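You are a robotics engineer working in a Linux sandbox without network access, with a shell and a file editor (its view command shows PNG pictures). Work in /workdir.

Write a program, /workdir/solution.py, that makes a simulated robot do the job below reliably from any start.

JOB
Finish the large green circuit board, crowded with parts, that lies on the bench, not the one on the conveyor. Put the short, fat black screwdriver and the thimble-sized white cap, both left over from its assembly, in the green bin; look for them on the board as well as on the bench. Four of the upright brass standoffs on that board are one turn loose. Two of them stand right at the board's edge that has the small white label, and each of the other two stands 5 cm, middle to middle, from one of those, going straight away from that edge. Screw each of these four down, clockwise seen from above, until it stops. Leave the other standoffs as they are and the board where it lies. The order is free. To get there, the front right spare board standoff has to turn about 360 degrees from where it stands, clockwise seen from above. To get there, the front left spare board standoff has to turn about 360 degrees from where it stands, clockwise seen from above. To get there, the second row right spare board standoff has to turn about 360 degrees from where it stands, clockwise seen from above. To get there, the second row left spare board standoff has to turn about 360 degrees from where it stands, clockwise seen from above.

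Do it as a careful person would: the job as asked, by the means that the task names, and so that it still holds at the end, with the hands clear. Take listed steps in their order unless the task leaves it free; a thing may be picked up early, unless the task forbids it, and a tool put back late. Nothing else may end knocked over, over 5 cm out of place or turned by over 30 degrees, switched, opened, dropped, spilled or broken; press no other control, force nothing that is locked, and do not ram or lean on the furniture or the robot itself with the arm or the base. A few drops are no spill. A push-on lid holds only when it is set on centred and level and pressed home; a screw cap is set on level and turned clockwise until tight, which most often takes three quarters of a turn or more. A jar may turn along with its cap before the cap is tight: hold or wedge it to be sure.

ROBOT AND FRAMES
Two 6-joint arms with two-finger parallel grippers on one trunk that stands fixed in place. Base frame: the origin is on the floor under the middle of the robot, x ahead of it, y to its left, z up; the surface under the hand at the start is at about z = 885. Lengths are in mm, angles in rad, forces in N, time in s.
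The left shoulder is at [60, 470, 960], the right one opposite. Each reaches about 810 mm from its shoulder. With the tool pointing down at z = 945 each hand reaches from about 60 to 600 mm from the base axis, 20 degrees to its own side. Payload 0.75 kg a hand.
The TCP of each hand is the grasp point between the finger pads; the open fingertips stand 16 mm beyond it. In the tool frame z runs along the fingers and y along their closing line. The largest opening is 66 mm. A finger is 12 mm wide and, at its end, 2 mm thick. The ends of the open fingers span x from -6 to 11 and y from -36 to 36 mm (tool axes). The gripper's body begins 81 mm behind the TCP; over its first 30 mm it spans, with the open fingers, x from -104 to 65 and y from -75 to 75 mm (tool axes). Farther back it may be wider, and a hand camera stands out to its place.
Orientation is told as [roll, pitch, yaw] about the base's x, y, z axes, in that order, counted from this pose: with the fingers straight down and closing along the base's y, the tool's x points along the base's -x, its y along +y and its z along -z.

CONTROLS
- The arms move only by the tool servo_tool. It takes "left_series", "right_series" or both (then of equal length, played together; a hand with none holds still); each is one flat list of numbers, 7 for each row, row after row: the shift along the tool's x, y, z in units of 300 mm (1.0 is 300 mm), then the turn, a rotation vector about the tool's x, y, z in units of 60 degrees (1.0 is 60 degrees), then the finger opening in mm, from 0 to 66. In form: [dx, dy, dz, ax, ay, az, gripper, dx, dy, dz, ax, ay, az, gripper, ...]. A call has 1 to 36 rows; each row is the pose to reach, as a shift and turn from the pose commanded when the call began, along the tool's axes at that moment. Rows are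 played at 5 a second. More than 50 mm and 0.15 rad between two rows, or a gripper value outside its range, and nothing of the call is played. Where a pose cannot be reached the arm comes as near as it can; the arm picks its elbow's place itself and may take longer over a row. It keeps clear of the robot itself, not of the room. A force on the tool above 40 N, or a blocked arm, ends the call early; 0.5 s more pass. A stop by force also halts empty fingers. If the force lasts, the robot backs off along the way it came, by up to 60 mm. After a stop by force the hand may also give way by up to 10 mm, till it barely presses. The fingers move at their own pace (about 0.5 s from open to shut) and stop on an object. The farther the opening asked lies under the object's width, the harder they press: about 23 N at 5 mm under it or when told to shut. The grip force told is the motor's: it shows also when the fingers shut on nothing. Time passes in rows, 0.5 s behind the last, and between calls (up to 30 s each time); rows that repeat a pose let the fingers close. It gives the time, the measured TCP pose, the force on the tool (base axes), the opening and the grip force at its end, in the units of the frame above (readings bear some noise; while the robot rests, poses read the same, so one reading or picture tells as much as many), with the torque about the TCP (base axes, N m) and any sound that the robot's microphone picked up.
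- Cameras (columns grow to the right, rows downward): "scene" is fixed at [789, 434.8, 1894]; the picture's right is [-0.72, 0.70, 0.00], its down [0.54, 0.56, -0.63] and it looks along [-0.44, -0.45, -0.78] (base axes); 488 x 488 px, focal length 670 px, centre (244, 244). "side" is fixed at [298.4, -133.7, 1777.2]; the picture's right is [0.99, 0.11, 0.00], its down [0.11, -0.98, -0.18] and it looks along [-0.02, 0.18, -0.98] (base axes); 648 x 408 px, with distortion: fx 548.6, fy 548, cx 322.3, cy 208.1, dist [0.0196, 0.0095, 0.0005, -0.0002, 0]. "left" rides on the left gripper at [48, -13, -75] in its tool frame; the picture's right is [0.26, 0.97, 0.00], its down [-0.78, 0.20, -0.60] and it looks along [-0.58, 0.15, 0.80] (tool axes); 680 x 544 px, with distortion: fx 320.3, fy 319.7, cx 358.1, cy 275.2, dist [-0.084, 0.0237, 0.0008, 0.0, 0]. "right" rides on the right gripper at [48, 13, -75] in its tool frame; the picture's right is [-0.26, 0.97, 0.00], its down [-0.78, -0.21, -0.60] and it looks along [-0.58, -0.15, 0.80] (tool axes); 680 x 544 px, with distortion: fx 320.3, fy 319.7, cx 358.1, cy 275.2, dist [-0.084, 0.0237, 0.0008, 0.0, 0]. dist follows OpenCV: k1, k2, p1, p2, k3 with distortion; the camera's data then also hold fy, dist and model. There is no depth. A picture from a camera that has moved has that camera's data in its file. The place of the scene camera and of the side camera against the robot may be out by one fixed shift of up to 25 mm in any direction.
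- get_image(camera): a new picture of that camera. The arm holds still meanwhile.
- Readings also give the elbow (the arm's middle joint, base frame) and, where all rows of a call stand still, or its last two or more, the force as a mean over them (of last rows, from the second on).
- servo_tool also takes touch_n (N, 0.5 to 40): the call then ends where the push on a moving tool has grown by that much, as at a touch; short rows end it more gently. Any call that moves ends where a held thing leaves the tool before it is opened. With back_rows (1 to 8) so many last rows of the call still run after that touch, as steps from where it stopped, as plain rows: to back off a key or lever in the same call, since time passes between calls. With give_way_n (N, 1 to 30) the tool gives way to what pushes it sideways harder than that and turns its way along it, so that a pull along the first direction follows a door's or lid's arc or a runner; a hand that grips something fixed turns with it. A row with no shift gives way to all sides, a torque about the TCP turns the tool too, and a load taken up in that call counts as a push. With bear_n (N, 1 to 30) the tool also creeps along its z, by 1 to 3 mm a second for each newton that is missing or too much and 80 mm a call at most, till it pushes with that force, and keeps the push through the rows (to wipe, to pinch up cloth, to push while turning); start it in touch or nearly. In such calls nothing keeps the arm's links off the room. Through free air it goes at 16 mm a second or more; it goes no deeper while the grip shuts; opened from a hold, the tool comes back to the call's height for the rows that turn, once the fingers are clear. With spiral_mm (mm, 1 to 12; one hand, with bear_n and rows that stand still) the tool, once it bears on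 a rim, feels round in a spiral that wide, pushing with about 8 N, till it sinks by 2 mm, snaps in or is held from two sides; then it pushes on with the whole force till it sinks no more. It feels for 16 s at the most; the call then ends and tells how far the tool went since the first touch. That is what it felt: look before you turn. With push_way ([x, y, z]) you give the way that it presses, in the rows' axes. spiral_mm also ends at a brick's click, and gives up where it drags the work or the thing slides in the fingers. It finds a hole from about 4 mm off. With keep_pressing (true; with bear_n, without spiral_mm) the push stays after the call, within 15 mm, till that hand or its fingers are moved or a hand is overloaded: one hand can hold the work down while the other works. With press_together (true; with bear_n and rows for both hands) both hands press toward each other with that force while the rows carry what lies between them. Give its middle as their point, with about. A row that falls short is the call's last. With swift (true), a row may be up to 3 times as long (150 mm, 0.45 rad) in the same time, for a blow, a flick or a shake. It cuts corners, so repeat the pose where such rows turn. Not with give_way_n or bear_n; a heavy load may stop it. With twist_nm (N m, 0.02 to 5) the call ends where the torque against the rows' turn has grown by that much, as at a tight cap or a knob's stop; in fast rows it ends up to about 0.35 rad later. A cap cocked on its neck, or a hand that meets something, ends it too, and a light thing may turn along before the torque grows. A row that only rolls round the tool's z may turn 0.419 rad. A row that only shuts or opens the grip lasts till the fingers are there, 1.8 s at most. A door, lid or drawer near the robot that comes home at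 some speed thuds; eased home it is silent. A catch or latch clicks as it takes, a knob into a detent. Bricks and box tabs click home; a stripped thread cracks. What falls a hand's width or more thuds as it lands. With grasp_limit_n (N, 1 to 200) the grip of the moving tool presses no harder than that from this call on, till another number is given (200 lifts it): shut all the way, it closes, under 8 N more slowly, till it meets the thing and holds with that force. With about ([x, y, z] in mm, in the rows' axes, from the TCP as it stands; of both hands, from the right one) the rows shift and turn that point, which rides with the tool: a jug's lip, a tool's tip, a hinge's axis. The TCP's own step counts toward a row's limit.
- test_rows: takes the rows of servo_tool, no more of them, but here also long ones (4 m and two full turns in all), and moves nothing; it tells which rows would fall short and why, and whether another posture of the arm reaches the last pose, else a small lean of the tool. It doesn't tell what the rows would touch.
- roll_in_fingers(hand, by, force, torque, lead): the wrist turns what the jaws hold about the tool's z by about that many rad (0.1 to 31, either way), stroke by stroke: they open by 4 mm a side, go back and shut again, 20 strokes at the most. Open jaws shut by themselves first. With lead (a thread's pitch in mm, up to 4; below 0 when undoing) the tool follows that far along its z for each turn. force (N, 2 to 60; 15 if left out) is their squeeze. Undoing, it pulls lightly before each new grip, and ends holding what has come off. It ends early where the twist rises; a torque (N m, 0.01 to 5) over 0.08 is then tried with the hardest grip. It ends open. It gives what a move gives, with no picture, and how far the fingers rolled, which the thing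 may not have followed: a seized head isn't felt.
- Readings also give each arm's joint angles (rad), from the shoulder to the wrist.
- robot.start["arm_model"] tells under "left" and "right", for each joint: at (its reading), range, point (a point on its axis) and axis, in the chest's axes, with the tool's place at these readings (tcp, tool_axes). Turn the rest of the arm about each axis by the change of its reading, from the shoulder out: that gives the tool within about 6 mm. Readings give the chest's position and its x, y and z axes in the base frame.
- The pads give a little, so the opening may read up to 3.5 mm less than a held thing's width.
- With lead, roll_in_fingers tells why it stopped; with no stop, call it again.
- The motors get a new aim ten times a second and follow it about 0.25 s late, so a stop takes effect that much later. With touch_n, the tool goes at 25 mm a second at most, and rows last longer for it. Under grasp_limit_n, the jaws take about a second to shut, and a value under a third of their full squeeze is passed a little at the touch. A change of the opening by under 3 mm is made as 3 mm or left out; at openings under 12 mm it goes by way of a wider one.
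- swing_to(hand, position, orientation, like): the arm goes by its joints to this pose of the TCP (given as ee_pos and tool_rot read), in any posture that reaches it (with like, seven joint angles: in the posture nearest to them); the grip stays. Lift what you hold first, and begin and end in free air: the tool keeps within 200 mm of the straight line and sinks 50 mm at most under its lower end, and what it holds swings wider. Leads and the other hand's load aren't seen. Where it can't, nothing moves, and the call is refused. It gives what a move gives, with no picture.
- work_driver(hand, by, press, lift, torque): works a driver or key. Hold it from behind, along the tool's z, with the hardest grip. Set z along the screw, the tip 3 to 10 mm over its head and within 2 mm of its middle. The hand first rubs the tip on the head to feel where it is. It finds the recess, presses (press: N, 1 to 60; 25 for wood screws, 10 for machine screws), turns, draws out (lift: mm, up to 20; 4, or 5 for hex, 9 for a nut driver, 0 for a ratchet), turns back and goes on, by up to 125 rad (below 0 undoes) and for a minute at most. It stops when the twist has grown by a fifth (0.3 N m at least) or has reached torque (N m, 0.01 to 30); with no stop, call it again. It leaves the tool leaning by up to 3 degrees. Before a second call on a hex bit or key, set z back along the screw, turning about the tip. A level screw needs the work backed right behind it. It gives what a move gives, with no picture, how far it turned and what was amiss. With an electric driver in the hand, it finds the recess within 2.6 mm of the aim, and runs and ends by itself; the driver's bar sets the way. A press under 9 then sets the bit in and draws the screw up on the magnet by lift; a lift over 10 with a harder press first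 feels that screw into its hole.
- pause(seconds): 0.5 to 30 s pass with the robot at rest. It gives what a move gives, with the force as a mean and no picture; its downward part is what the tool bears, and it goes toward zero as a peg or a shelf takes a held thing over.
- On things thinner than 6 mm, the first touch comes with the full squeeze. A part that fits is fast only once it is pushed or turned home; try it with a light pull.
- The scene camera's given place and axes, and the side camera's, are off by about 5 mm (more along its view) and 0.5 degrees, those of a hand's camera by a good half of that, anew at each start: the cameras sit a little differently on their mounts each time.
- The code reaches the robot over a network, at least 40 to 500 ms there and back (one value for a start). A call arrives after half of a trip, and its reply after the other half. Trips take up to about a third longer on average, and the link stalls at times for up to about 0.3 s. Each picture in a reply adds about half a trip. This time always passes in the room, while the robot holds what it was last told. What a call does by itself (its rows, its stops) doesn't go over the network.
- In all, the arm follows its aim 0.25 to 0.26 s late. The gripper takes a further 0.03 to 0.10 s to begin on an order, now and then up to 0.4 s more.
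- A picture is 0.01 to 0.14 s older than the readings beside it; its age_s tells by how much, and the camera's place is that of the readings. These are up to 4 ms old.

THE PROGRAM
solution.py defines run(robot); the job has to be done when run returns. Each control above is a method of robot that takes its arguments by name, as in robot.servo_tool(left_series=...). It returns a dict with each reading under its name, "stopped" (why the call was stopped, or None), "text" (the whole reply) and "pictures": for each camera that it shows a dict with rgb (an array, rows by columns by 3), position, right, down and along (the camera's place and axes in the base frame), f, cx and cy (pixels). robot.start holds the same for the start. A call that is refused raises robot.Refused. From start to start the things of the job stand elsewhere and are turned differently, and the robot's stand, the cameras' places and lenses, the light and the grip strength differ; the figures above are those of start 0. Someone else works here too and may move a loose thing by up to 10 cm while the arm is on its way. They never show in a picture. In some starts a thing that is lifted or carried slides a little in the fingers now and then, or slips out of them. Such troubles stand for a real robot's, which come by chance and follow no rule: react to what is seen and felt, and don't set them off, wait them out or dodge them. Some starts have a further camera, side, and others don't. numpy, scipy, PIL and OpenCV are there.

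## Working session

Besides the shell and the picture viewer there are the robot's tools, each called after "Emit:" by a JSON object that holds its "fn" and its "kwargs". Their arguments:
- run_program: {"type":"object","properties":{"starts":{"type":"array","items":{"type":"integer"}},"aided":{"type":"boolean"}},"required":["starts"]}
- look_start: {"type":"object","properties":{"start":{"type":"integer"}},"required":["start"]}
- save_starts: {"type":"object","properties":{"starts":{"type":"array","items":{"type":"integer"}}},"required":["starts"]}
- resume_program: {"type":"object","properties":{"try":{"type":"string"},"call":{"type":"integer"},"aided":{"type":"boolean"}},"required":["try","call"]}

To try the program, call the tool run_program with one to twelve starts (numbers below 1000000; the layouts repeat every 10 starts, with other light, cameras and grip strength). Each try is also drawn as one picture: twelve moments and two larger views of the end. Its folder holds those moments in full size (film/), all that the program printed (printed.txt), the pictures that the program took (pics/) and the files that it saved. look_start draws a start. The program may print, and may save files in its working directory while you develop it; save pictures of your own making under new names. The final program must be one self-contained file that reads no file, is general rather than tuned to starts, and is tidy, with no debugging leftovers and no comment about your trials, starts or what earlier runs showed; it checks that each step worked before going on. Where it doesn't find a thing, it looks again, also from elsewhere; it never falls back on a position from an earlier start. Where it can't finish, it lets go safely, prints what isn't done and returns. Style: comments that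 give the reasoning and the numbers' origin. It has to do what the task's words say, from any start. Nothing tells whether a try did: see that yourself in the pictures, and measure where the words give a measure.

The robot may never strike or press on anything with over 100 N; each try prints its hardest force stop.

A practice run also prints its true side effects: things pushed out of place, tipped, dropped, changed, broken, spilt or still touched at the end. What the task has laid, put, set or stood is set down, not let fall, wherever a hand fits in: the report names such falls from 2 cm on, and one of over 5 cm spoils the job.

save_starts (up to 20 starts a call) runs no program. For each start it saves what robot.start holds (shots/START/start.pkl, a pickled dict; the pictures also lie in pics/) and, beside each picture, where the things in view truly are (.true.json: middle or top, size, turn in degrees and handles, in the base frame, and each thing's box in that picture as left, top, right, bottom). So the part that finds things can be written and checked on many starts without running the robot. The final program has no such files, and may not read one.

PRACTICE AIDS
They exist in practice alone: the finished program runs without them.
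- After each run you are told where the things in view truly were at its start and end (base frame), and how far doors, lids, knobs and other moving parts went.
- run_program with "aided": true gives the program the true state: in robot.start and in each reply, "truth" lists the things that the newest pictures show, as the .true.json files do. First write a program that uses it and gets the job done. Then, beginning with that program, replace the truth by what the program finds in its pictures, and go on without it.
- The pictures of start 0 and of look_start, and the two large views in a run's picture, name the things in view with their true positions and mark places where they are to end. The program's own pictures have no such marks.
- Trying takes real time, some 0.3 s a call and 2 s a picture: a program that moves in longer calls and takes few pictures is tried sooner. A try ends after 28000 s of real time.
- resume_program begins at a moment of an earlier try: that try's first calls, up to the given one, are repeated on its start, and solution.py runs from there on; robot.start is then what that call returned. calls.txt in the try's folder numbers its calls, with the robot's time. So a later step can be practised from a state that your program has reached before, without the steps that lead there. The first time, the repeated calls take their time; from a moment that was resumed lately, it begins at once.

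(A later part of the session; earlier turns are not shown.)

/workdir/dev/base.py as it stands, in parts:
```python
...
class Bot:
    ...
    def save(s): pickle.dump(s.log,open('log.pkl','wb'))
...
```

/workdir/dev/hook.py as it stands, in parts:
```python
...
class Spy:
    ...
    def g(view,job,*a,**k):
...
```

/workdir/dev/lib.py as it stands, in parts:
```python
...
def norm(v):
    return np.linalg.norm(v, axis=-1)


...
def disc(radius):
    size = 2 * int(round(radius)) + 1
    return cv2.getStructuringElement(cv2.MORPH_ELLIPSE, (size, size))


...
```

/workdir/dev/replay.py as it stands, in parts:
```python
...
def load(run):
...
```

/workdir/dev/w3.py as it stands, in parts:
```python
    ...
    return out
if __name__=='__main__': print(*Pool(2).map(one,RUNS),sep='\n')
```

```bash
cd /workdir && cat > dev/y4.py <<'E'
import pickle,numpy as np
out=pickle.load(open('/tmp/capc.pkl','rb'))
for o in out: o['d']=np.linalg.norm(o['oldxy']-o['T'])
pos={}
for o in out:
    if o['d']<7 and (o['tilt'] or 0)<10 and o['z']<900:
        key=(o['run'],o['k'])
        if key not in pos or o['old']>pos[key]['old']: pos[key]=o
pos=list(pos.values()); neg=[o for o in out if o['d']>25]
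print(len(pos),len(neg))
for name,sel in(('board',[o for o in neg if o['board']]),('bench',[o for o in neg if not o['board']])):
    s=np.sort([o['old'] for o in sel])[::-1]; print(name,len(s),s[:12].round(2),s[[30,100,300]].round(2))
for o in sorted(neg,key=lambda o:-o['old'])[:15]: print(o['run'],o['k'],o['why'],o['board'],'h%.0f'%o['h'],'d%.0f'%o['d'],o['oldxy'].round(),'%.2f'%o['old'])
neg=sorted(neg,key=lambda o:-o['old']); neg=[o for o in neg if o['board']][:2000]+[o for o in neg if not o['board']][:2000]
pickle.dump((pos,neg),open('/tmp/capd.pkl','wb'))
E
python dev/y4.py
```

```text
651 11225
board 3515 [0.69 0.57 0.55 0.53 0.51 0.5  0.49 0.49 0.48 0.48 0.47 0.47] [0.41 0.33 0.19]
bench 7710 [0.9  0.9  0.9  0.9  0.9  0.89 0.89 0.87 0.86 0.85 0.83 0.83] [0.57 0.51 0.44]
013_start32 248 ['look', 'look_at'] False h187 d29 [516. -96.] 0.90
013_start32 210 ['look', 'look_at'] False h182 d28 [517. -95.] 0.90
013_start32 229 ['look', 'look_at'] False h188 d28 [517. -95.] 0.90
013_start32 111 ['look', 'look_at'] False h182 d29 [529. -97.] 0.90
013_start32 92 ['look', 'look_at'] False h179 d30 [529. -97.] 0.90
013_start32 130 ['look', 'look_at'] False h184 d29 [529. -97.] 0.89
013_start32 149 ['look', 'look_at'] False h180 d29 [529. -97.] 0.89
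013_start32 73 ['look', 'look_at'] False h196 d29 [529. -97.] 0.87
013_start32 213 ['drop', 'pick'] False h129 d29 [517. -96.] 0.86
013_start32 232 ['drop', 'pick'] False h131 d28 [517. -96.] 0.85
013_start32 76 ['drop', 'pick'] False h129 d29 [529. -97.] 0.83
013_start32 114 ['drop', 'pick'] False h126 d29 [529. -97.] 0.83
013_start32 95 ['drop', 'pick'] False h124 d29 [528. -97.] 0.82
013_start32 133 ['drop', 'pick'] False h127 d29 [529. -96.] 0.81
013_start32 168 ['look', 'look_at'] False h184 d29 [529. -97.] 0.81
```

```bash
cd /workdir && cat > dev/y5.py <<'E'
import sys; sys.path.insert(0,'dev')
import pickle,numpy as np,cv2
from lib import disc,norm
pos,neg=pickle.load(open('/tmp/capd.pkl','rb'))
neg=[o for o in neg if not o['run'].startswith('013') and o['d']>35]
G=lambda im,s:cv2.GaussianBlur(np.float32(im),(0,0),s)
def prep(o):
    c=np.float32(o['colour']); hi,lo=c.max(2),c.min(2); grey=(hi-lo<0.06+0.14*hi)|(lo>0.85); return np.where(grey,hi,lo),grey,np.float32(o['drawing']),o['shape'],o['top']
def base(white,grey,d,shape,top,margin=6):
    d=G(d,1.5); near,core=cv2.dilate(shape,disc(margin)),np.float32(cv2.erode(shape,disc(2)))
    like=np.nan_to_num(cv2.matchTemplate(white,d,cv2.TM_CCOEFF_NORMED,mask=near),posinf=0.0)
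    mis=cv2.matchTemplate(np.float32(white*grey/top),d,cv2.TM_SQDIFF,mask=core)/core.sum()
    return like-10*mis
def flat(s,w,margin=6,fill=True):
    def f(white,grey,d,shape,top):
        d=G(d,1.5); near,core=cv2.dilate(shape,disc(margin)),np.float32(cv2.erode(shape,disc(2)))
        shade=np.maximum(G(white*grey,s)/np.maximum(G(grey,s),1e-3),0.05)
        a=np.float32(white/shade); b=d/G(d,s)
        like=np.nan_to_num(cv2.matchTemplate(np.float32(np.where(grey,a,1)) if fill else a,b,cv2.TM_CCOEFF_NORMED,mask=near),posinf=0.0)
        mis=cv2.matchTemplate(np.float32(a*grey),b,cv2.TM_SQDIFF,mask=core)/core.sum()
        return like-w*mis
    return f
def report(name,f):
    def sc(L):
        r=[]
        for o in L:
            s=f(*prep(o)); c=np.unravel_index(s.argmax(),s.shape); r.append((s.max(),*(o['xy0']-4+0.5*np.array(c)-o['oldxy'])))
        return np.array(r)
    P=sc(pos); N=sc(neg)[:,0]; hard=np.array([o['run']=='hard' for o in pos]); close=np.array([o['h']<215 and norm(o['c'][:2]-o['T'])<130 for o in pos]); onb=np.array([o['board'] for o in neg]); inb=np.array([o['z']>895.5 for o in pos]); nclose=np.array([o['h']<215 and norm(o['c'][:2]-o['oldxy'])<130 for o in neg])
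    q=lambda m,ps:np.percentile(P[m,0],ps).round(2)
    top=lambda m:np.sort(N[m])[::-1][[0,2,9,29]].round(2)
    print('%-12s hardclose'%name,q(hard&close,[0,50]),'hardfar',q(hard&~close,[25,50]),'close',q(~hard&close&~inb,[0,2,50]),'far',q(~hard&~close&~inb,[10,50]),'inbin',q(close&inb,[10,50]),'| board',top(onb),'bench',top(~onb),'close',top(nclose),'shift %.2f'%norm(P[close&~hard&~inb,1:]).mean(),flush=True)
    return P,N
if __name__=='__main__':
    print(len(pos),len(neg)); report('base',base)
    for s in (5,8,12):
        for w in (10,20): report(f'flat{s},{w}',flat(s,w))
    report('flat8,10,m3',flat(8,10,3)); report('flat8,10,m9',flat(8,10,9)); report('nofill',flat(8,10,6,False))
E
time python dev/y5.py
```

```text
651 3711
base         hardclose [0.42 0.5 ] hardfar [-0.32  0.35] close [0.31 0.49 0.84] far [0.74 0.88] inbin [0.76 0.84] | board [0.69 0.53 0.46 0.4 ] bench [0.6  0.58 0.57 0.54] close [0.51 0.47 0.42 0.37] shift 0.00
flat5,10     hardclose [0.08 0.56] hardfar [-1.61  0.03] close [-0.24  0.66  0.79] far [nan nan] inbin [-0.22 -0.12] | board [ nan  nan 0.25 0.16] bench [ nan  nan 0.48 0.44] close [0.27 0.23 0.18 0.15] shift 0.26
flat5,20     hardclose [-0.1   0.49] hardfar [-3.31 -0.24] close [-0.39  0.61  0.75] far [nan nan] inbin [-0.62 -0.35] | board [ nan  nan 0.18 0.04] bench [ nan  nan 0.39 0.35] close [0.18 0.17 0.11 0.06] shift 0.25
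flat8,10     hardclose [-0.09  0.57] hardfar [-1.48  0.  ] close [-0.41  0.67  0.8 ] far [0.6 0.8] inbin [-0.71 -0.46] | board [0.29 0.26 0.22 0.14] bench [0.52 0.48 0.47 0.45] close [0.35 0.29 0.26 0.16] shift 0.22
flat8,20     hardclose [-0.33  0.42] hardfar [-3.13 -0.28] close [-0.69  0.6   0.75] far [0.5  0.75] inbin [-1.5  -1.18] | board [ 0.21  0.16  0.06 -0.04] bench [0.43 0.34 0.31 0.28] close [0.3  0.18 0.13 0.03] shift 0.22
flat12,10    hardclose [-0.16  0.55] hardfar [-1.29  0.08] close [-0.72  0.67  0.8 ] far [0.49 0.79] inbin [-1.93 -1.34] | board [0.33 0.29 0.18 0.11] bench [0.49 0.46 0.43 0.4 ] close [0.44 0.39 0.33 0.16] shift 0.16
flat12,20    hardclose [-0.7   0.35] hardfar [-2.78 -0.22] close [-1.4   0.57  0.73] far [0.32 0.73] inbin [-4.12 -2.95] | board [ 0.2   0.12 -0.01 -0.15] bench [0.38 0.31 0.21 0.17] close [ 0.38  0.24  0.18 -0.02] shift 0.17
flat8,10,m3  hardclose [-0.03  0.59] hardfar [-1.48  0.1 ] close [-0.42  0.71  0.82] far [0.65 0.81] inbin [-0.63 -0.37] | board [0.31 0.29 0.24 0.17] bench [0.55 0.5  0.47 0.44] close [0.4  0.39 0.36 0.23] shift 0.18
flat8,10,m9  hardclose [-0.2   0.56] hardfar [-1.47 -0.05] close [-0.44  0.66  0.79] far [0.53 0.79] inbin [-0.72 -0.48] | board [0.26 0.23 0.18 0.1 ] bench [0.5  0.49 0.48 0.45] close [0.33 0.2  0.16 0.11] shift 0.22
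nofill       hardclose [-0.09  0.51] hardfar [-1.39 -0.01] close [-0.41  0.41  0.8 ] far [0.57 0.8 ] inbin [0.04 0.25] | board [0.37 0.29 0.24 0.17] bench [0.52 0.48 0.47 0.45] close [0.31 0.29 0.26 0.17] shift 0.22/workdir/dev/y5.py:18: RuntimeWarning: invalid value encountered in divide
  a=np.float32(white/shade); b=d/G(d,s)

real	3m12.900s
user	3m9.621s
sys	0m0.258s
```

```bash
cd /workdir && cat > dev/y6.py <<'E'
from y5 import *
from numpy.lib.stride_tricks import sliding_window_view as swv
def planefit(w,occ,margin=6,order=1,first=None):
    def f(white,grey,d,shape,top):
        s0=(first or flat(5,10))(white,grey,d,shape,top) if first!='base' else base(white,grey,d,shape,top)
        s0=np.nan_to_num(s0,nan=-9); c=np.unravel_index(s0.argmax(),s0.shape); n=len(d)
        W=white[c[0]:c[0]+n,c[1]:c[1]+n]; g=grey[c[0]:c[0]+n,c[1]:c[1]+n]&(W>0.05)
        d=G(d,1.5); near=(cv2.dilate(shape,disc(margin))>0)&g; core=cv2.erode(shape,disc(2))>0
        out=np.full(s0.shape,-9.0)
        if near.sum()<200: return out
        x,y=np.nonzero(near); x=x/n-.5; y=y/n-.5; A=np.c_[np.ones(len(x)),x,y] if order==1 else np.c_[np.ones(len(x)),x,y,x*x,x*y,y*y]
        res=lambda v:v-A@np.linalg.lstsq(A,v,rcond=None)[0]
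        a,b=res(np.log(W[near])),res(np.log(np.maximum(d[near],.05)))
        like=a@b/np.sqrt((a@a)*(b@b)+1e-9)
        out[c]=like-w*np.mean((a-b)[core[near]]**2)-occ*(1-g[core].mean()); return out
    return f
def both(off):
    F=flat(5,10)
    return lambda *a:np.fmax(base(*a),F(*a)+off)
if __name__=='__main__':
    for name,f in (('both.1',both(.1)),('pl5,1',planefit(5,1,first='base')),('pl10,1',planefit(10,1,first='base')),('pl10,2',planefit(10,2,first='base')),('pl10,1,m3',planefit(10,1,3,first='base')),('pl10,1,q',planefit(10,1,6,2,first='base')),('pl10,1,both',planefit(10,1,first=both(.1)))):
        P,N=report(name,f)
        print('    ',[(o['k'],round(float(p),2)) for o,p in zip(pos,P[:,0]) if o['run']=='hard' and o['h']<215])
E
time python dev/y6.py 2>&1 | grep -v Warn
```

```text
  a=np.float32(white/shade); b=d/G(d,s)
both.1       hardclose [0.48 0.66] hardfar [-0.32  0.41] close [0.47 0.77 0.89] far [0.8  0.89] inbin [0.76 0.84] | board [0.69 0.53 0.46 0.4 ] bench [0.6  0.59 0.58 0.56] close [0.51 0.47 0.42 0.37] shift 0.21
     [(342, 0.55), (347, 0.8), (357, 0.51), (401, 0.48), (437, 0.75), (459, 0.82), (463, 0.62), (466, 0.67), (477, 0.87), (480, 0.65)]
pl5,1        hardclose [0.03 0.49] hardfar [-0.25  0.16] close [0.46 0.6  0.81] far [0.62 0.81] inbin [0.57 0.79] | board [0.48 0.45 0.39 0.31] bench [0.58 0.49 0.46 0.43] close [0.48 0.46 0.35 0.28] shift 0.00
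     [(342, 0.52), (347, 0.48), (357, 0.46), (401, 0.47), (437, 0.58), (459, 0.5), (463, 0.69), (466, 0.27), (477, 0.71), (480, 0.03)]
pl10,1       hardclose [-0.2   0.37] hardfar [-0.4  0. ] close [0.39 0.53 0.77] far [0.57 0.78] inbin [0.47 0.74] | board [0.38 0.34 0.26 0.16] bench [0.51 0.39 0.31 0.26] close [0.39 0.37 0.26 0.13] shift 0.00
     [(342, 0.39), (347, 0.36), (357, 0.34), (401, 0.33), (437, 0.46), (459, 0.37), (463, 0.6), (466, 0.07), (477, 0.63), (480, -0.2)]
pl10,2       hardclose [-0.2   0.37] hardfar [-0.44 -0.03] close [0.39 0.53 0.77] far [0.57 0.78] inbin [0.47 0.72] | board [0.35 0.31 0.24 0.14] bench [0.51 0.39 0.31 0.26] close [0.39 0.32 0.26 0.12] shift 0.00
     [(342, 0.39), (347, 0.36), (357, 0.32), (401, 0.33), (437, 0.46), (459, 0.37), (463, 0.59), (466, 0.07), (477, 0.63), (480, -0.2)]
pl10,1,m3    hardclose [-0.05  0.41] hardfar [-0.35 -0.01] close [0.43 0.56 0.77] far [0.63 0.79] inbin [0.52 0.75] | board [0.4  0.39 0.33 0.23] bench [0.52 0.48 0.34 0.24] close [0.52 0.4  0.33 0.21] shift 0.00
     [(342, 0.41), (347, 0.46), (357, 0.33), (401, 0.38), (437, 0.42), (459, 0.41), (463, 0.59), (466, 0.07), (477, 0.63), (480, -0.05)]
pl10,1,q     hardclose [-0.02  0.46] hardfar [-0.51  0.01] close [0.37 0.65 0.82] far [0.67 0.8 ] inbin [0.39 0.52] | board [0.17 0.17 0.12 0.03] bench [0.52 0.51 0.49 0.44] close [0.31 0.19 0.13 0.02] shift 0.00
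     [(342, 0.37), (347, 0.67), (357, 0.26), (401, 0.09), (437, 0.55), (459, 0.61), (463, 0.56), (466, 0.2), (477, 0.69), (480, -0.02)]
pl10,1,both  hardclose [0.33 0.54] hardfar [-0.4  0. ] close [0.38 0.56 0.77] far [0.57 0.78] inbin [0.47 0.74] | board [0.54 0.37 0.29 0.21] bench [0.47 0.39 0.31 0.26] close [0.39 0.37 0.27 0.15] shift 0.21
     [(342, 0.48), (347, 0.46), (357, 0.34), (401, 0.33), (437, 0.6), (459, 0.55), (463, 0.61), (466, 0.55), (477, 0.75), (480, 0.54)]
real	2m55.084s
user	3m2.243s
sys	0m0.430s
```

```bash
cd /workdir && cat > dev/y7.py <<'E'
from y5 import *
from PIL import Image
def crop(o):
    c=np.int32(np.round((o['oldxy']-o['xy0']+4)/.5)); w=np.float32(o['colour'])[c[0]:c[0]+81,c[1]:c[1]+81]/o['top']
    return np.vstack([w[10:71,10:71],np.dstack([G(np.float32(o['drawing']),1.5)[10:71,10:71]]*3)])
cl=lambda o:o['h']<215 and norm(o['c'][:2]-o['oldxy'])<130
A=sorted([o for o in pos if cl(o) and o['run']!='hard'],key=lambda o:o['old'])
rows=[[o for o in pos if cl(o) and o['run']=='hard'][:10]+A[-3:],A[:13],sorted([o for o in neg if cl(o)],key=lambda o:-o['old'])[:13],sorted([o for o in neg if not cl(o)],key=lambda o:-o['old'])[:13]]
for r in rows: print([(o['run'][:3]+o['run'][9:],o['k'],round(o['old'],2)) for o in r])
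im=np.uint8(np.clip(np.vstack([np.hstack([crop(o) for o in r]) for r in rows])*230,0,255)); Image.fromarray(im).resize((im.shape[1]*2,im.shape[0]*2),3).save('dev/m.png')
E
python dev/y7.py
```

```text
[('har', 342, 0.5), ('har', 347, 0.5), ('har', 357, 0.51), ('har', 401, 0.48), ('har', 437, 0.51), ('har', 459, 0.49), ('har', 463, 0.6), ('har', 466, 0.42), ('har', 477, 0.67), ('har', 480, 0.43), ('0105', 362, 0.93), ('0112', 279, 0.93), ('0118', 287, 0.95)]
[('01330', 150, 0.31), ('01330', 147, 0.43), ('02057', 372, 0.47), ('01330', 143, 0.51), ('0104', 435, 0.57), ('0105', 426, 0.63), ('01641', 418, 0.66), ('01220', 255, 0.72), ('0090', 320, 0.72), ('0113', 314, 0.72), ('01330', 74, 0.73), ('01852', 301, 0.74), ('01750', 352, 0.75)]
[('01755', 404, 0.51), ('01860', 17, 0.5), ('01641', 91, 0.47), ('0117', 17, 0.47), ('01755', 408, 0.45), ('0108', 17, 0.43), ('0112', 17, 0.43), ('01858', 17, 0.42), ('0118', 17, 0.42), ('01755', 222, 0.42), ('01748', 280, 0.42), ('01968', 17, 0.42), ('01749', 17, 0.4)]
[('01643', 17, 0.69), ('har', 394, 0.6), ('01643', 272, 0.6), ('har', 446, 0.58), ('01755', 433, 0.58), ('01755', 226, 0.58), ('01643', 272, 0.58), ('har', 371, 0.58), ('0112', 251, 0.57), ('01755', 346, 0.57), ('022100', 10, 0.57), ('01643', 10, 0.57), ('0101', 21, 0.57)]
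```

View /workdir/dev/m.png

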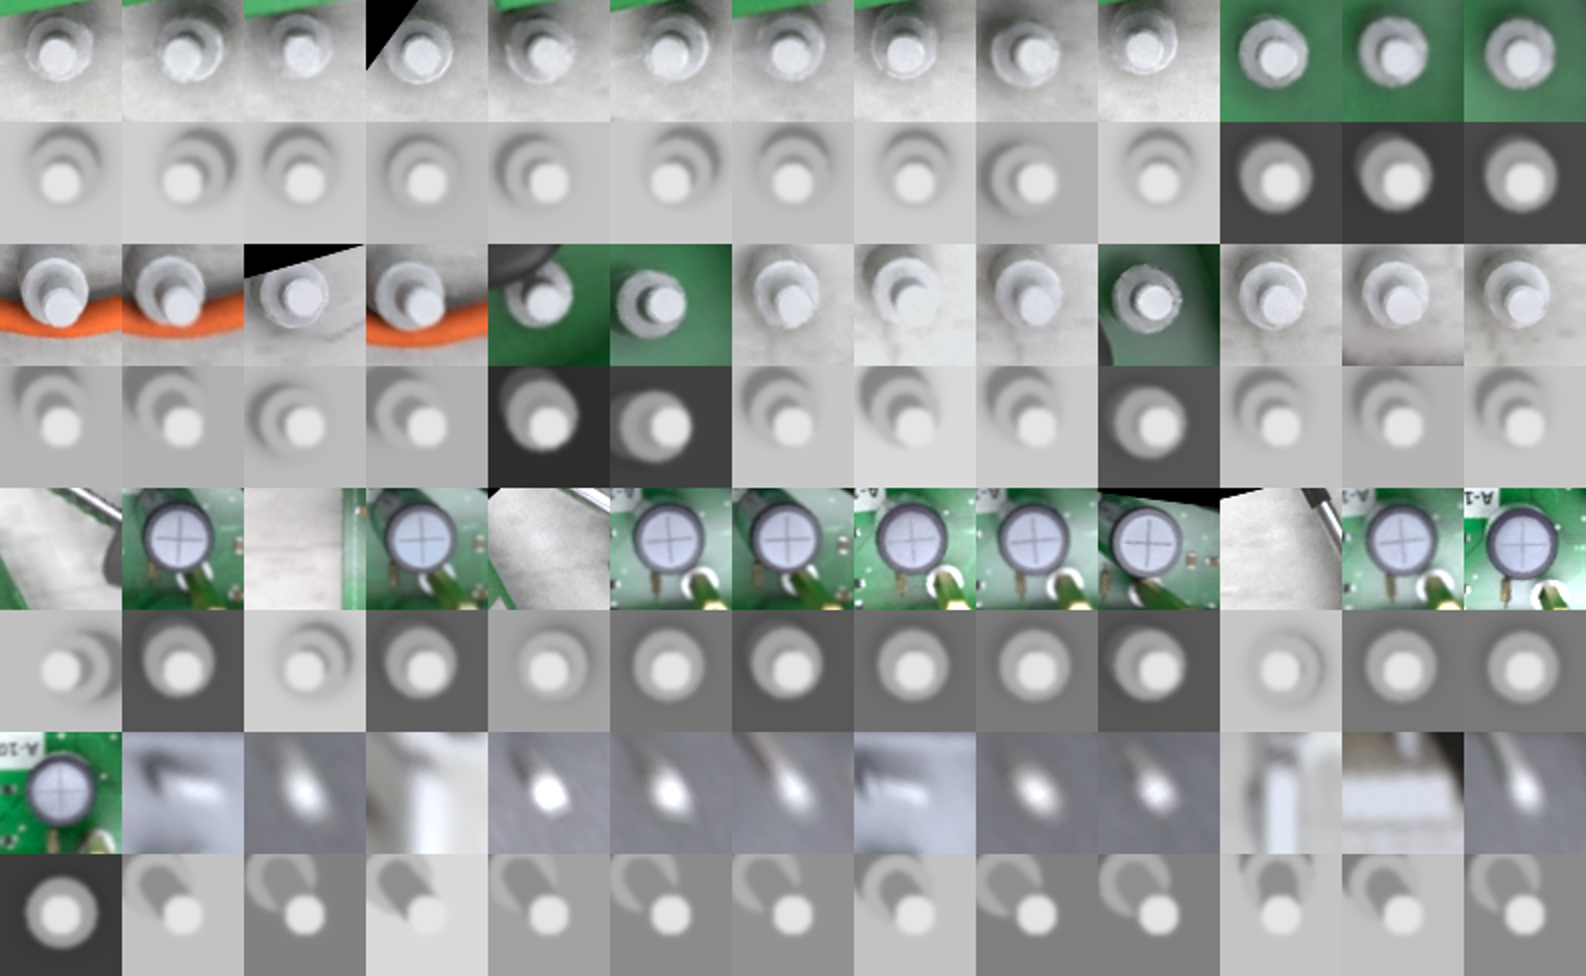

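```bash
cd /workdir && cat > dev/y8.py <<'E'
from y5 import *
def own(w,er=1,sh=None,blur=1.5,gain=False):
    def f(white,grey,d,shape,top):
        inner=np.uint8((shape>0)&(d>0.6))
        if sh:
            d=d.copy(); d[(inner>0)&(d>.63)&(d<.99)]=sh
        d=G(d*inner,blur)/np.maximum(G(inner,blur),1e-3); m=cv2.erode(inner,disc(er)) if er else inner
        W=np.float32(white*grey/top)
        like=np.nan_to_num(cv2.matchTemplate(W,d,cv2.TM_CCOEFF_NORMED,mask=m),posinf=0.0,neginf=0.0)
        mis=cv2.matchTemplate(W,d,cv2.TM_SQDIFF,mask=np.float32(m))/m.sum()
        return like-w*mis
    return f
if __name__=='__main__':
    mix=lambda f,k:(lambda *a:k*f(*a)+(1-k)*base(*a))
    for name,f in (('own10,1',own(10,1)),('own10,2',own(10,2)),('own20,2',own(20,2)),('own10,3',own(10,3)),('own10,2,.78',own(10,2,.78)),('own10,2,b1',own(10,2,None,1.0)),('mix.5',mix(own(10,2),.5)),('mix.7',mix(own(10,2),.7))):
        P,N=report(name,f)
        print('    ',[round(float(p),2) for o,p in zip(pos,P[:,0]) if o['run']=='hard' and o['h']<215])
E
time python dev/y8.py 2>&1 | grep -v Warn
```

```text
own10,1      hardclose [0.44 0.58] hardfar [-0.17  0.49] close [0.65 0.68 0.84] far [0.79 0.86] inbin [0.57 0.74] | board [0.62 0.57 0.51 0.4 ] bench [0.89 0.85 0.73 0.65] close [0.7  0.57 0.51 0.4 ] shift 0.30
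     [0.55, 0.58, 0.64, 0.59, 0.58, 0.54, 0.68, 0.47, 0.7, 0.44]
own10,2      hardclose [0.49 0.62] hardfar [-0.1   0.55] close [0.68 0.73 0.87] far [0.81 0.89] inbin [0.61 0.77] | board [0.66 0.61 0.57 0.46] bench [0.9  0.86 0.75 0.69] close [0.72 0.65 0.55 0.44] shift 0.39
     [0.59, 0.61, 0.69, 0.67, 0.63, 0.57, 0.72, 0.52, 0.73, 0.49]
own20,2      hardclose [0.17 0.41] hardfar [-0.41  0.37] close [0.56 0.66 0.83] far [0.75 0.85] inbin [0.49 0.68] | board [0.59 0.52 0.4  0.25] bench [0.87 0.8  0.66 0.58] close [0.65 0.58 0.43 0.24] shift 0.39
     [0.36, 0.42, 0.5, 0.49, 0.39, 0.36, 0.56, 0.23, 0.59, 0.17]
own10,3      hardclose [0.55 0.66] hardfar [-0.06  0.6 ] close [0.7  0.77 0.88] far [0.83 0.9 ] inbin [0.61 0.78] | board [0.68 0.65 0.59 0.52] bench [0.91 0.87 0.77 0.71] close [0.73 0.7  0.59 0.48] shift 0.40
     [0.62, 0.65, 0.74, 0.73, 0.68, 0.61, 0.75, 0.56, 0.76, 0.55]
own10,2,.78  hardclose [0.53 0.64] hardfar [-0.06  0.59] close [0.57 0.69 0.85] far [0.82 0.88] inbin [0.62 0.78] | board [0.65 0.61 0.55 0.45] bench [0.91 0.86 0.75 0.7 ] close [0.72 0.61 0.54 0.42] shift 0.43
     [0.61, 0.62, 0.71, 0.67, 0.66, 0.59, 0.73, 0.57, 0.73, 0.53]
own10,2,b1   hardclose [0.46 0.61] hardfar [-0.13  0.52] close [0.68 0.73 0.86] far [0.8  0.87] inbin [0.6  0.76] | board [0.62 0.59 0.53 0.44] bench [0.87 0.85 0.73 0.66] close [0.7  0.61 0.51 0.4 ] shift 0.36
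     [0.57, 0.6, 0.67, 0.66, 0.62, 0.56, 0.7, 0.49, 0.72, 0.46]
mix.5        hardclose [0.43 0.54] hardfar [-0.22  0.43] close [0.54 0.66 0.85] far [0.77 0.88] inbin [0.69 0.79] | board [0.59 0.52 0.45 0.38] bench [0.72 0.7  0.62 0.56] close [0.53 0.51 0.43 0.34] shift 0.26
     [0.54, 0.54, 0.56, 0.52, 0.56, 0.52, 0.64, 0.46, 0.7, 0.43]
mix.7        hardclose [0.46 0.57] hardfar [-0.18  0.48] close [0.65 0.7  0.86] far [0.79 0.88] inbin [0.65 0.77] | board [0.57 0.55 0.49 0.39] bench [0.79 0.77 0.66 0.6 ] close [0.59 0.52 0.49 0.37] shift 0.32
     [0.56, 0.57, 0.61, 0.56, 0.59, 0.54, 0.67, 0.48, 0.71, 0.46]
real	2m55.443s
user	2m47.630s
sys	0m0.279s
```

```bash
cd /workdir && cat > dev/y9.py <<'E'
import y5
from y5 import *
def prep2(o):
    c=np.float32(o['colour']); hi,lo=c.max(2),c.min(2); grey=(hi-lo<0.06+0.14*hi)|(lo>0.85); return np.where(grey,hi,lo),(grey,o['seen'],c),np.float32(o['drawing']),o['shape'],o['top']
y5.prep=prep2
def hp(s,w,margin=3,floor=.1,col=0,blur=1.5):
    def f(white,g,d,shape,top):
        grey,seen,c=g
        d=G(d,blur); near,core=cv2.dilate(shape,disc(margin)),np.float32(cv2.erode(shape,disc(2)))
        a=np.float32(np.log(np.maximum(white/top,0)+floor)); b=np.log(d+floor); a=(a-G(a,s))*seen; b=b-G(b,s)
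        like=np.nan_to_num(cv2.matchTemplate(a,b,cv2.TM_CCOEFF_NORMED,mask=near),posinf=0.0,neginf=0)
        mis=cv2.matchTemplate(a,b,cv2.TM_SQDIFF,mask=core)/core.sum()
        return like-w*mis-col*cv2.matchTemplate(np.float32(~grey),core/core.sum(),cv2.TM_CCORR)
    return f
def edges(eps,blur=1.5,wo=.5,col=0.5):
    def f(white,g,d,shape,top):
        grey,seen,c=g
        gx,gy=np.gradient(G(np.log(np.maximum(white/top,0)+.1),blur)); n=np.sqrt(gx*gx+gy*gy+eps*eps); gx,gy=gx/n,gy/n
        knob=np.float32(d>.99); face=np.float32((shape>0)&(d>0.6))
        kx,ky=np.gradient(G(knob,1.0)); k=np.hypot(kx,ky).sum()
        C=lambda a,b:cv2.matchTemplate(np.float32(a),np.float32(b),cv2.TM_CCORR)
        s1=(C(gx,kx)+C(gy,ky))/k
        fx,fy=np.gradient(G(face,1.0)); m=np.hypot(fx,fy)+1e-9; keep=cv2.dilate(knob,disc(3))==0
        s2=(C(gx*gx-gy*gy,keep*(fx*fx-fy*fy)/m)+C(2*gx*gy,keep*2*fx*fy/m))/(m*keep).sum()
        return (1-wo)*s1+wo*s2-col*C(~grey,face/face.sum())
    return f
if __name__=='__main__':
    for name,f in (('hp5,5',hp(5,5)),('hp5,10',hp(5,10)),('hp4,10,m0',hp(4,10,0)),('hp5,5,m0,c',hp(5,5,0,col=.5)),('hp3,10,m3',hp(3,10,3)),('hp5,10,f.5',hp(5,10,floor=.5,col=.5)),('e.01',edges(.01)),('e.005',edges(.005)),('e.01,b1',edges(.01,1.0)),('e.01,w.3',edges(.01,1.0,.3))):
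        P,N=report(name,f)
        print('    ',[round(float(p),2) for o,p in zip(pos,P[:,0]) if o['run']=='hard' and o['h']<215])
E
time python dev/y9.py 2>&1 | grep -v Warn
```

```text
hp5,5        hardclose [0.13 0.64] hardfar [0.35 0.63] close [0.03 0.53 0.83] far [0.72 0.81] inbin [0.63 0.79] | board [0.42 0.38 0.36 0.31] bench [0.56 0.55 0.53 0.51] close [0.41 0.37 0.3  0.25] shift 0.23
     [0.47, 0.76, 0.63, 0.13, 0.65, 0.73, 0.73, 0.61, 0.83, 0.58]
hp5,10       hardclose [0.03 0.61] hardfar [0.3 0.6] close [-0.28  0.47  0.81] far [0.7 0.8] inbin [0.56 0.73] | board [0.38 0.32 0.29 0.23] bench [0.54 0.52 0.5  0.47] close [0.37 0.32 0.22 0.19] shift 0.22
     [0.42, 0.73, 0.6, 0.03, 0.62, 0.7, 0.7, 0.58, 0.81, 0.55]
hp4,10,m0    hardclose [0.16 0.63] hardfar [0.37 0.62] close [-0.1   0.59  0.82] far [0.72 0.79] inbin [0.59 0.71] | board [0.41 0.38 0.32 0.26] bench [0.54 0.53 0.5  0.48] close [0.46 0.33 0.3  0.24] shift 0.30
     [0.43, 0.75, 0.6, 0.16, 0.66, 0.74, 0.73, 0.6, 0.81, 0.56]
hp5,5,m0,c   hardclose [0.14 0.68] hardfar [0.2 0.6] close [0.04 0.66 0.86] far [0.76 0.83] inbin [0.66 0.75] | board [0.45 0.39 0.36 0.31] bench [0.61 0.59 0.57 0.54] close [0.52 0.4  0.36 0.29] shift 0.27
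     [0.48, 0.79, 0.62, 0.14, 0.72, 0.79, 0.74, 0.65, 0.84, 0.61]
hp3,10,m3    hardclose [0.19 0.54] hardfar [0.3  0.55] close [0.04 0.47 0.75] far [0.64 0.73] inbin [0.54 0.7 ] | board [0.35 0.31 0.29 0.23] bench [0.47 0.46 0.44 0.42] close [0.32 0.27 0.23 0.19] shift 0.34
     [0.37, 0.69, 0.54, 0.19, 0.54, 0.63, 0.67, 0.5, 0.78, 0.46]
hp5,10,f.5   hardclose [0.4  0.66] hardfar [0.22 0.57] close [0.35 0.61 0.83] far [0.74 0.82] inbin [0.69 0.81] | board [0.48 0.41 0.35 0.3 ] bench [0.59 0.57 0.55 0.53] close [0.41 0.37 0.3  0.27] shift 0.25
     [0.5, 0.77, 0.62, 0.4, 0.69, 0.75, 0.72, 0.62, 0.84, 0.59]
e.01         hardclose [0.53 0.62] hardfar [0.27 0.5 ] close [0.4  0.55 0.76] far [0.64 0.71] inbin [0.88 0.91] | board [0.8  0.75 0.72 0.68] bench [0.71 0.69 0.62 0.59] close [0.67 0.66 0.63 0.58] shift 0.53
     [0.6, 0.67, 0.53, 0.68, 0.59, 0.64, 0.64, 0.53, 0.7, 0.53]
e.005        hardclose [0.56 0.66] hardfar [0.33 0.54] close [0.44 0.61 0.8 ] far [0.69 0.76] inbin [0.89 0.92] | board [0.83 0.78 0.75 0.7 ] bench [0.72 0.71 0.69 0.67] close [0.69 0.68 0.64 0.6 ] shift 0.59
     [0.65, 0.71, 0.56, 0.72, 0.61, 0.67, 0.68, 0.57, 0.73, 0.56]
e.01,b1      hardclose [0.53 0.61] hardfar [0.29 0.51] close [0.43 0.56 0.73] far [0.65 0.71] inbin [0.79 0.88] | board [0.75 0.67 0.65 0.62] bench [0.68 0.66 0.61 0.58] close [0.65 0.63 0.58 0.54] shift 0.50
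     [0.59, 0.69, 0.53, 0.62, 0.58, 0.63, 0.65, 0.53, 0.69, 0.55]
e.01,w.3     hardclose [0.64 0.68] hardfar [0.41 0.61] close [0.46 0.58 0.77] far [0.73 0.78] inbin [0.82 0.86] | board [0.75 0.74 0.7  0.68] bench [0.76 0.75 0.74 0.73] close [0.69 0.63 0.59 0.55] shift 0.47
     [0.68, 0.77, 0.66, 0.64, 0.68, 0.72, 0.74, 0.65, 0.75, 0.65]
real	3m15.642s
user	3m11.394s
sys	0m0.425s
```

```bash
cd /workdir && cat > dev/y10.py <<'E'
import y5,y9
from y9 import *
cl=lambda o:o['h']<215 and norm(o['c'][:2]-o['oldxy'])<130
def hp2(s=5,w=10,margin=3,floor=.5,col=.5,blur=1.5,side0=.3,side1=.3,sh0=.65,sh1=.18,ks=.62,dark=.4):
    def f(white,g,d,shape,top):
        grey,seen,c=g; ground=d[0,0]; S=shape>0
        e=np.where(S,0,ground*(1-dark*(1-d/max(ground,1e-3))/.4)).astype(np.float32)
        e[S&(d<=.6)]=side0+side1*ground; e[S&(d>.6)&(d<.63)]=ks; e[S&(d>.63)&(d<.99)]=sh0+sh1*ground; e[S&(d>.99)]=1
        d=G(e,blur); near,core=(cv2.dilate(shape,disc(margin)) if margin else shape),np.float32(cv2.erode(shape,disc(2)))
        a=np.float32(np.log(np.maximum(white/top,0)+floor)); b=np.log(d+floor); a=np.float32((a-G(a*seen,s)/np.maximum(G(seen,s),1e-3))*seen); b=b-G(b,s)
        like=np.nan_to_num(cv2.matchTemplate(a,b,cv2.TM_CCOEFF_NORMED,mask=near),posinf=0.0,neginf=0)
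        mis=cv2.matchTemplate(a,b,cv2.TM_SQDIFF,mask=core)/core.sum()
        return like-w*mis-col*cv2.matchTemplate(np.float32(~grey),core/core.sum(),cv2.TM_CCORR)
    return f
if __name__=='__main__':
    f=hp2(); sc=lambda f,L:np.array([f(*p).max() for p in L])
    N=[o for o in neg if cl(o)]; s=sc(f,map(prep2,N)); N=[prep2(N[i]) for i in np.argsort(-s)[:120]]
    H=[prep2(o) for o in pos if cl(o) and o['run']=='hard']; P=[o for o in pos if cl(o) and o['run']!='hard']; s=sc(f,map(prep2,P)); P=[prep2(P[i]) for i in np.argsort(s)[:60]]
    def ev(k):
        f=hp2(**k); h,p,n=sc(f,H),np.sort(sc(f,P)),np.sort(sc(f,N))[::-1]
        return (np.sort(h)[:5].mean()+p[:8].mean())/2-n[:5].mean(),np.sort(h).round(2),p[:4].round(2),n[:4].round(2)
    k=dict(s=5,w=10,margin=3,floor=.5,col=.5,blur=1.5,side0=.3,side1=.3,sh0=.65,sh1=.18,ks=.62,dark=.4); best=ev(k); print(best)
    opts=dict(s=(3,4,5,7),w=(0,5,10,20,40),margin=(0,2,3,5),floor=(.2,.5,1,3),col=(0,.3,.5,1),blur=(1,1.5,2),side1=(.2,.3,.4,.5),sh1=(.08,.13,.18,.23),ks=(.5,.56,.62,.7),dark=(.2,.4,.6,.8))
    for rnd in range(2):
        for n,vs in opts.items():
            for v in vs:
                if v==k[n]: continue
                r=ev(dict(k,**{n:v}))
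                if r[0]>best[0]+.004: best=r; k[n]=v; print(n,v,'%.3f'%r[0],*r[1:],flush=True)
    print(k); report('best',hp2(**k))
E
time python dev/y10.py 2>&1 | grep -v Warn
```

```text
(np.float32(0.21327561), array([0.5 , 0.59, 0.59, 0.62, 0.62, 0.69, 0.72, 0.75, 0.77, 0.84],
      dtype=float32), array([0.51, 0.61, 0.61, 0.63], dtype=float32), array([0.41, 0.41, 0.39, 0.39], dtype=float32))
w 20 0.223 [0.47 0.56 0.57 0.59 0.6  0.67 0.7  0.73 0.74 0.82] [0.46 0.56 0.56 0.56] [0.37 0.35 0.35 0.34]
floor 1 0.234 [0.52 0.6  0.6  0.62 0.63 0.7  0.73 0.76 0.77 0.84] [0.54 0.63 0.64 0.66] [0.4  0.4  0.39 0.38]
col 0 0.241 [0.52 0.6  0.6  0.63 0.65 0.7  0.75 0.76 0.77 0.84] [0.54 0.63 0.64 0.68] [0.4  0.4  0.39 0.38]
blur 1 0.250 [0.51 0.57 0.6  0.61 0.64 0.69 0.74 0.75 0.76 0.83] [0.54 0.63 0.63 0.63] [0.39 0.38 0.37 0.35]
side1 0.4 0.295 [0.62 0.65 0.66 0.68 0.69 0.74 0.76 0.77 0.79 0.85] [0.56 0.6  0.63 0.65] [0.38 0.37 0.35 0.35]
sh1 0.23 0.301 [0.62 0.66 0.68 0.68 0.69 0.76 0.79 0.79 0.81 0.86] [0.59 0.6  0.63 0.68] [0.37 0.37 0.37 0.36]
ks 0.5 0.335 [0.66 0.67 0.69 0.72 0.73 0.76 0.77 0.77 0.84 0.84] [0.55 0.62 0.63 0.64] [0.35 0.34 0.34 0.34]
margin 0 0.353 [0.68 0.68 0.71 0.71 0.74 0.78 0.79 0.8  0.84 0.86] [0.64 0.65 0.66 0.66] [0.35 0.34 0.34 0.33]
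{'s': 5, 'w': 20, 'margin': 0, 'floor': 1, 'col': 0, 'blur': 1, 'side0': 0.3, 'side1': 0.4, 'sh0': 0.65, 'sh1': 0.23, 'ks': 0.5, 'dark': 0.4}
best         hardclose [0.68 0.76] hardfar [0.48 0.69] close [0.64 0.71 0.83] far [0.69 0.76] inbin [0.71 0.76] | board [0.48 0.46 0.41 0.36] bench [0.58 0.54 0.51 0.48] close [0.41 0.35 0.33 0.29] shift 0.33
real	1m18.579s
user	1m18.293s
sys	0m0.316s
```

```bash
cd /workdir && cat > dev/y11.py <<'E'
from y10 import *
def hp3(s=5,w=6,blur=1.0,er=2,sh1=.23,ks=.5,side1=.4):
    def f(white,g,d,shape,top):
        grey,seen,c=g; ground=d[0,0]; S=shape>0
        e=d.copy()
        e[S&(d<=.6)]=.3+side1*ground; e[S&(d>.6)&(d<.63)]=ks; e[S&(d>.63)&(d<.99)]=.65+sh1*ground; e[S&(d>.99)]=1
        d=G(e,blur); core=np.float32(cv2.erode(shape,disc(er))) if er else np.float32(shape)
        a=np.float32(white/top); a=np.float32((a-G(a*seen,s)/np.maximum(G(seen,s),1e-3))*seen); b=d-G(d,s)
        like=np.nan_to_num(cv2.matchTemplate(a,b,cv2.TM_CCOEFF_NORMED,mask=shape),posinf=0.0,neginf=0)
        mis=cv2.matchTemplate(a,b,cv2.TM_SQDIFF,mask=core)/core.sum()
        return like-w*mis
    return f
report('lin6',hp3()); report('lin6 er0',hp3(er=0)); report('lin4 er0',hp3(w=4,er=0)); report('lin10 er0',hp3(w=10,er=0))
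E
python dev/y11.py 2>&1 | grep -v Warn
python - <<'E'
import pickle,glob
for f in sorted(glob.glob('runs/*/log.pkl')):
    if int(f[5:8])<9: continue
    L=pickle.load(open(f,'rb'))
    k=[(d['n'],int(d['T']['cap'][3]),int(d['T']['cap'][2])) for d in L['views'] if 'cap' in d['T'] and (d['T']['cap'][3] or 0)>20 and d['grip']>60]
    if k: print(f,len(k),k[:3])
E
```

```text
lin6         hardclose [0.67 0.76] hardfar [0.52 0.72] close [0.69 0.73 0.84] far [0.71 0.78] inbin [0.71 0.76] | board [0.5  0.48 0.43 0.4 ] bench [0.58 0.56 0.53 0.49] close [0.42 0.4  0.37 0.33] shift 0.32
lin6 er0     hardclose [0.67 0.76] hardfar [0.52 0.72] close [0.67 0.73 0.84] far [0.71 0.78] inbin [0.71 0.76] | board [0.5  0.48 0.43 0.4 ] bench [0.58 0.55 0.53 0.49] close [0.42 0.4  0.37 0.34] shift 0.32
lin4 er0     hardclose [0.68 0.77] hardfar [0.54 0.72] close [0.69 0.74 0.84] far [0.72 0.79] inbin [0.72 0.77] | board [0.51 0.49 0.46 0.43] bench [0.59 0.57 0.54 0.5 ] close [0.46 0.43 0.39 0.36] shift 0.32
lin10 er0    hardclose [0.66 0.75] hardfar [0.5 0.7] close [0.63 0.71 0.83] far [0.7  0.77] inbin [0.69 0.74] | board [0.48 0.45 0.39 0.35] bench [0.57 0.52 0.49 0.45] close [0.36 0.35 0.33 0.28] shift 0.32
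runs/011_start2/log.pkl 2 [(315, 90, 897), (317, 90, 897)]
runs/012_start21/log.pkl 50 [(345, 90, 897), (347, 90, 897), (349, 90, 897)]
runs/013_start30/log.pkl 31 [(91, 90, 894), (93, 90, 894), (95, 90, 894)]
runs/013_start36/log.pkl 18 [(102, 90, 894), (104, 90, 894), (106, 90, 894)]
```

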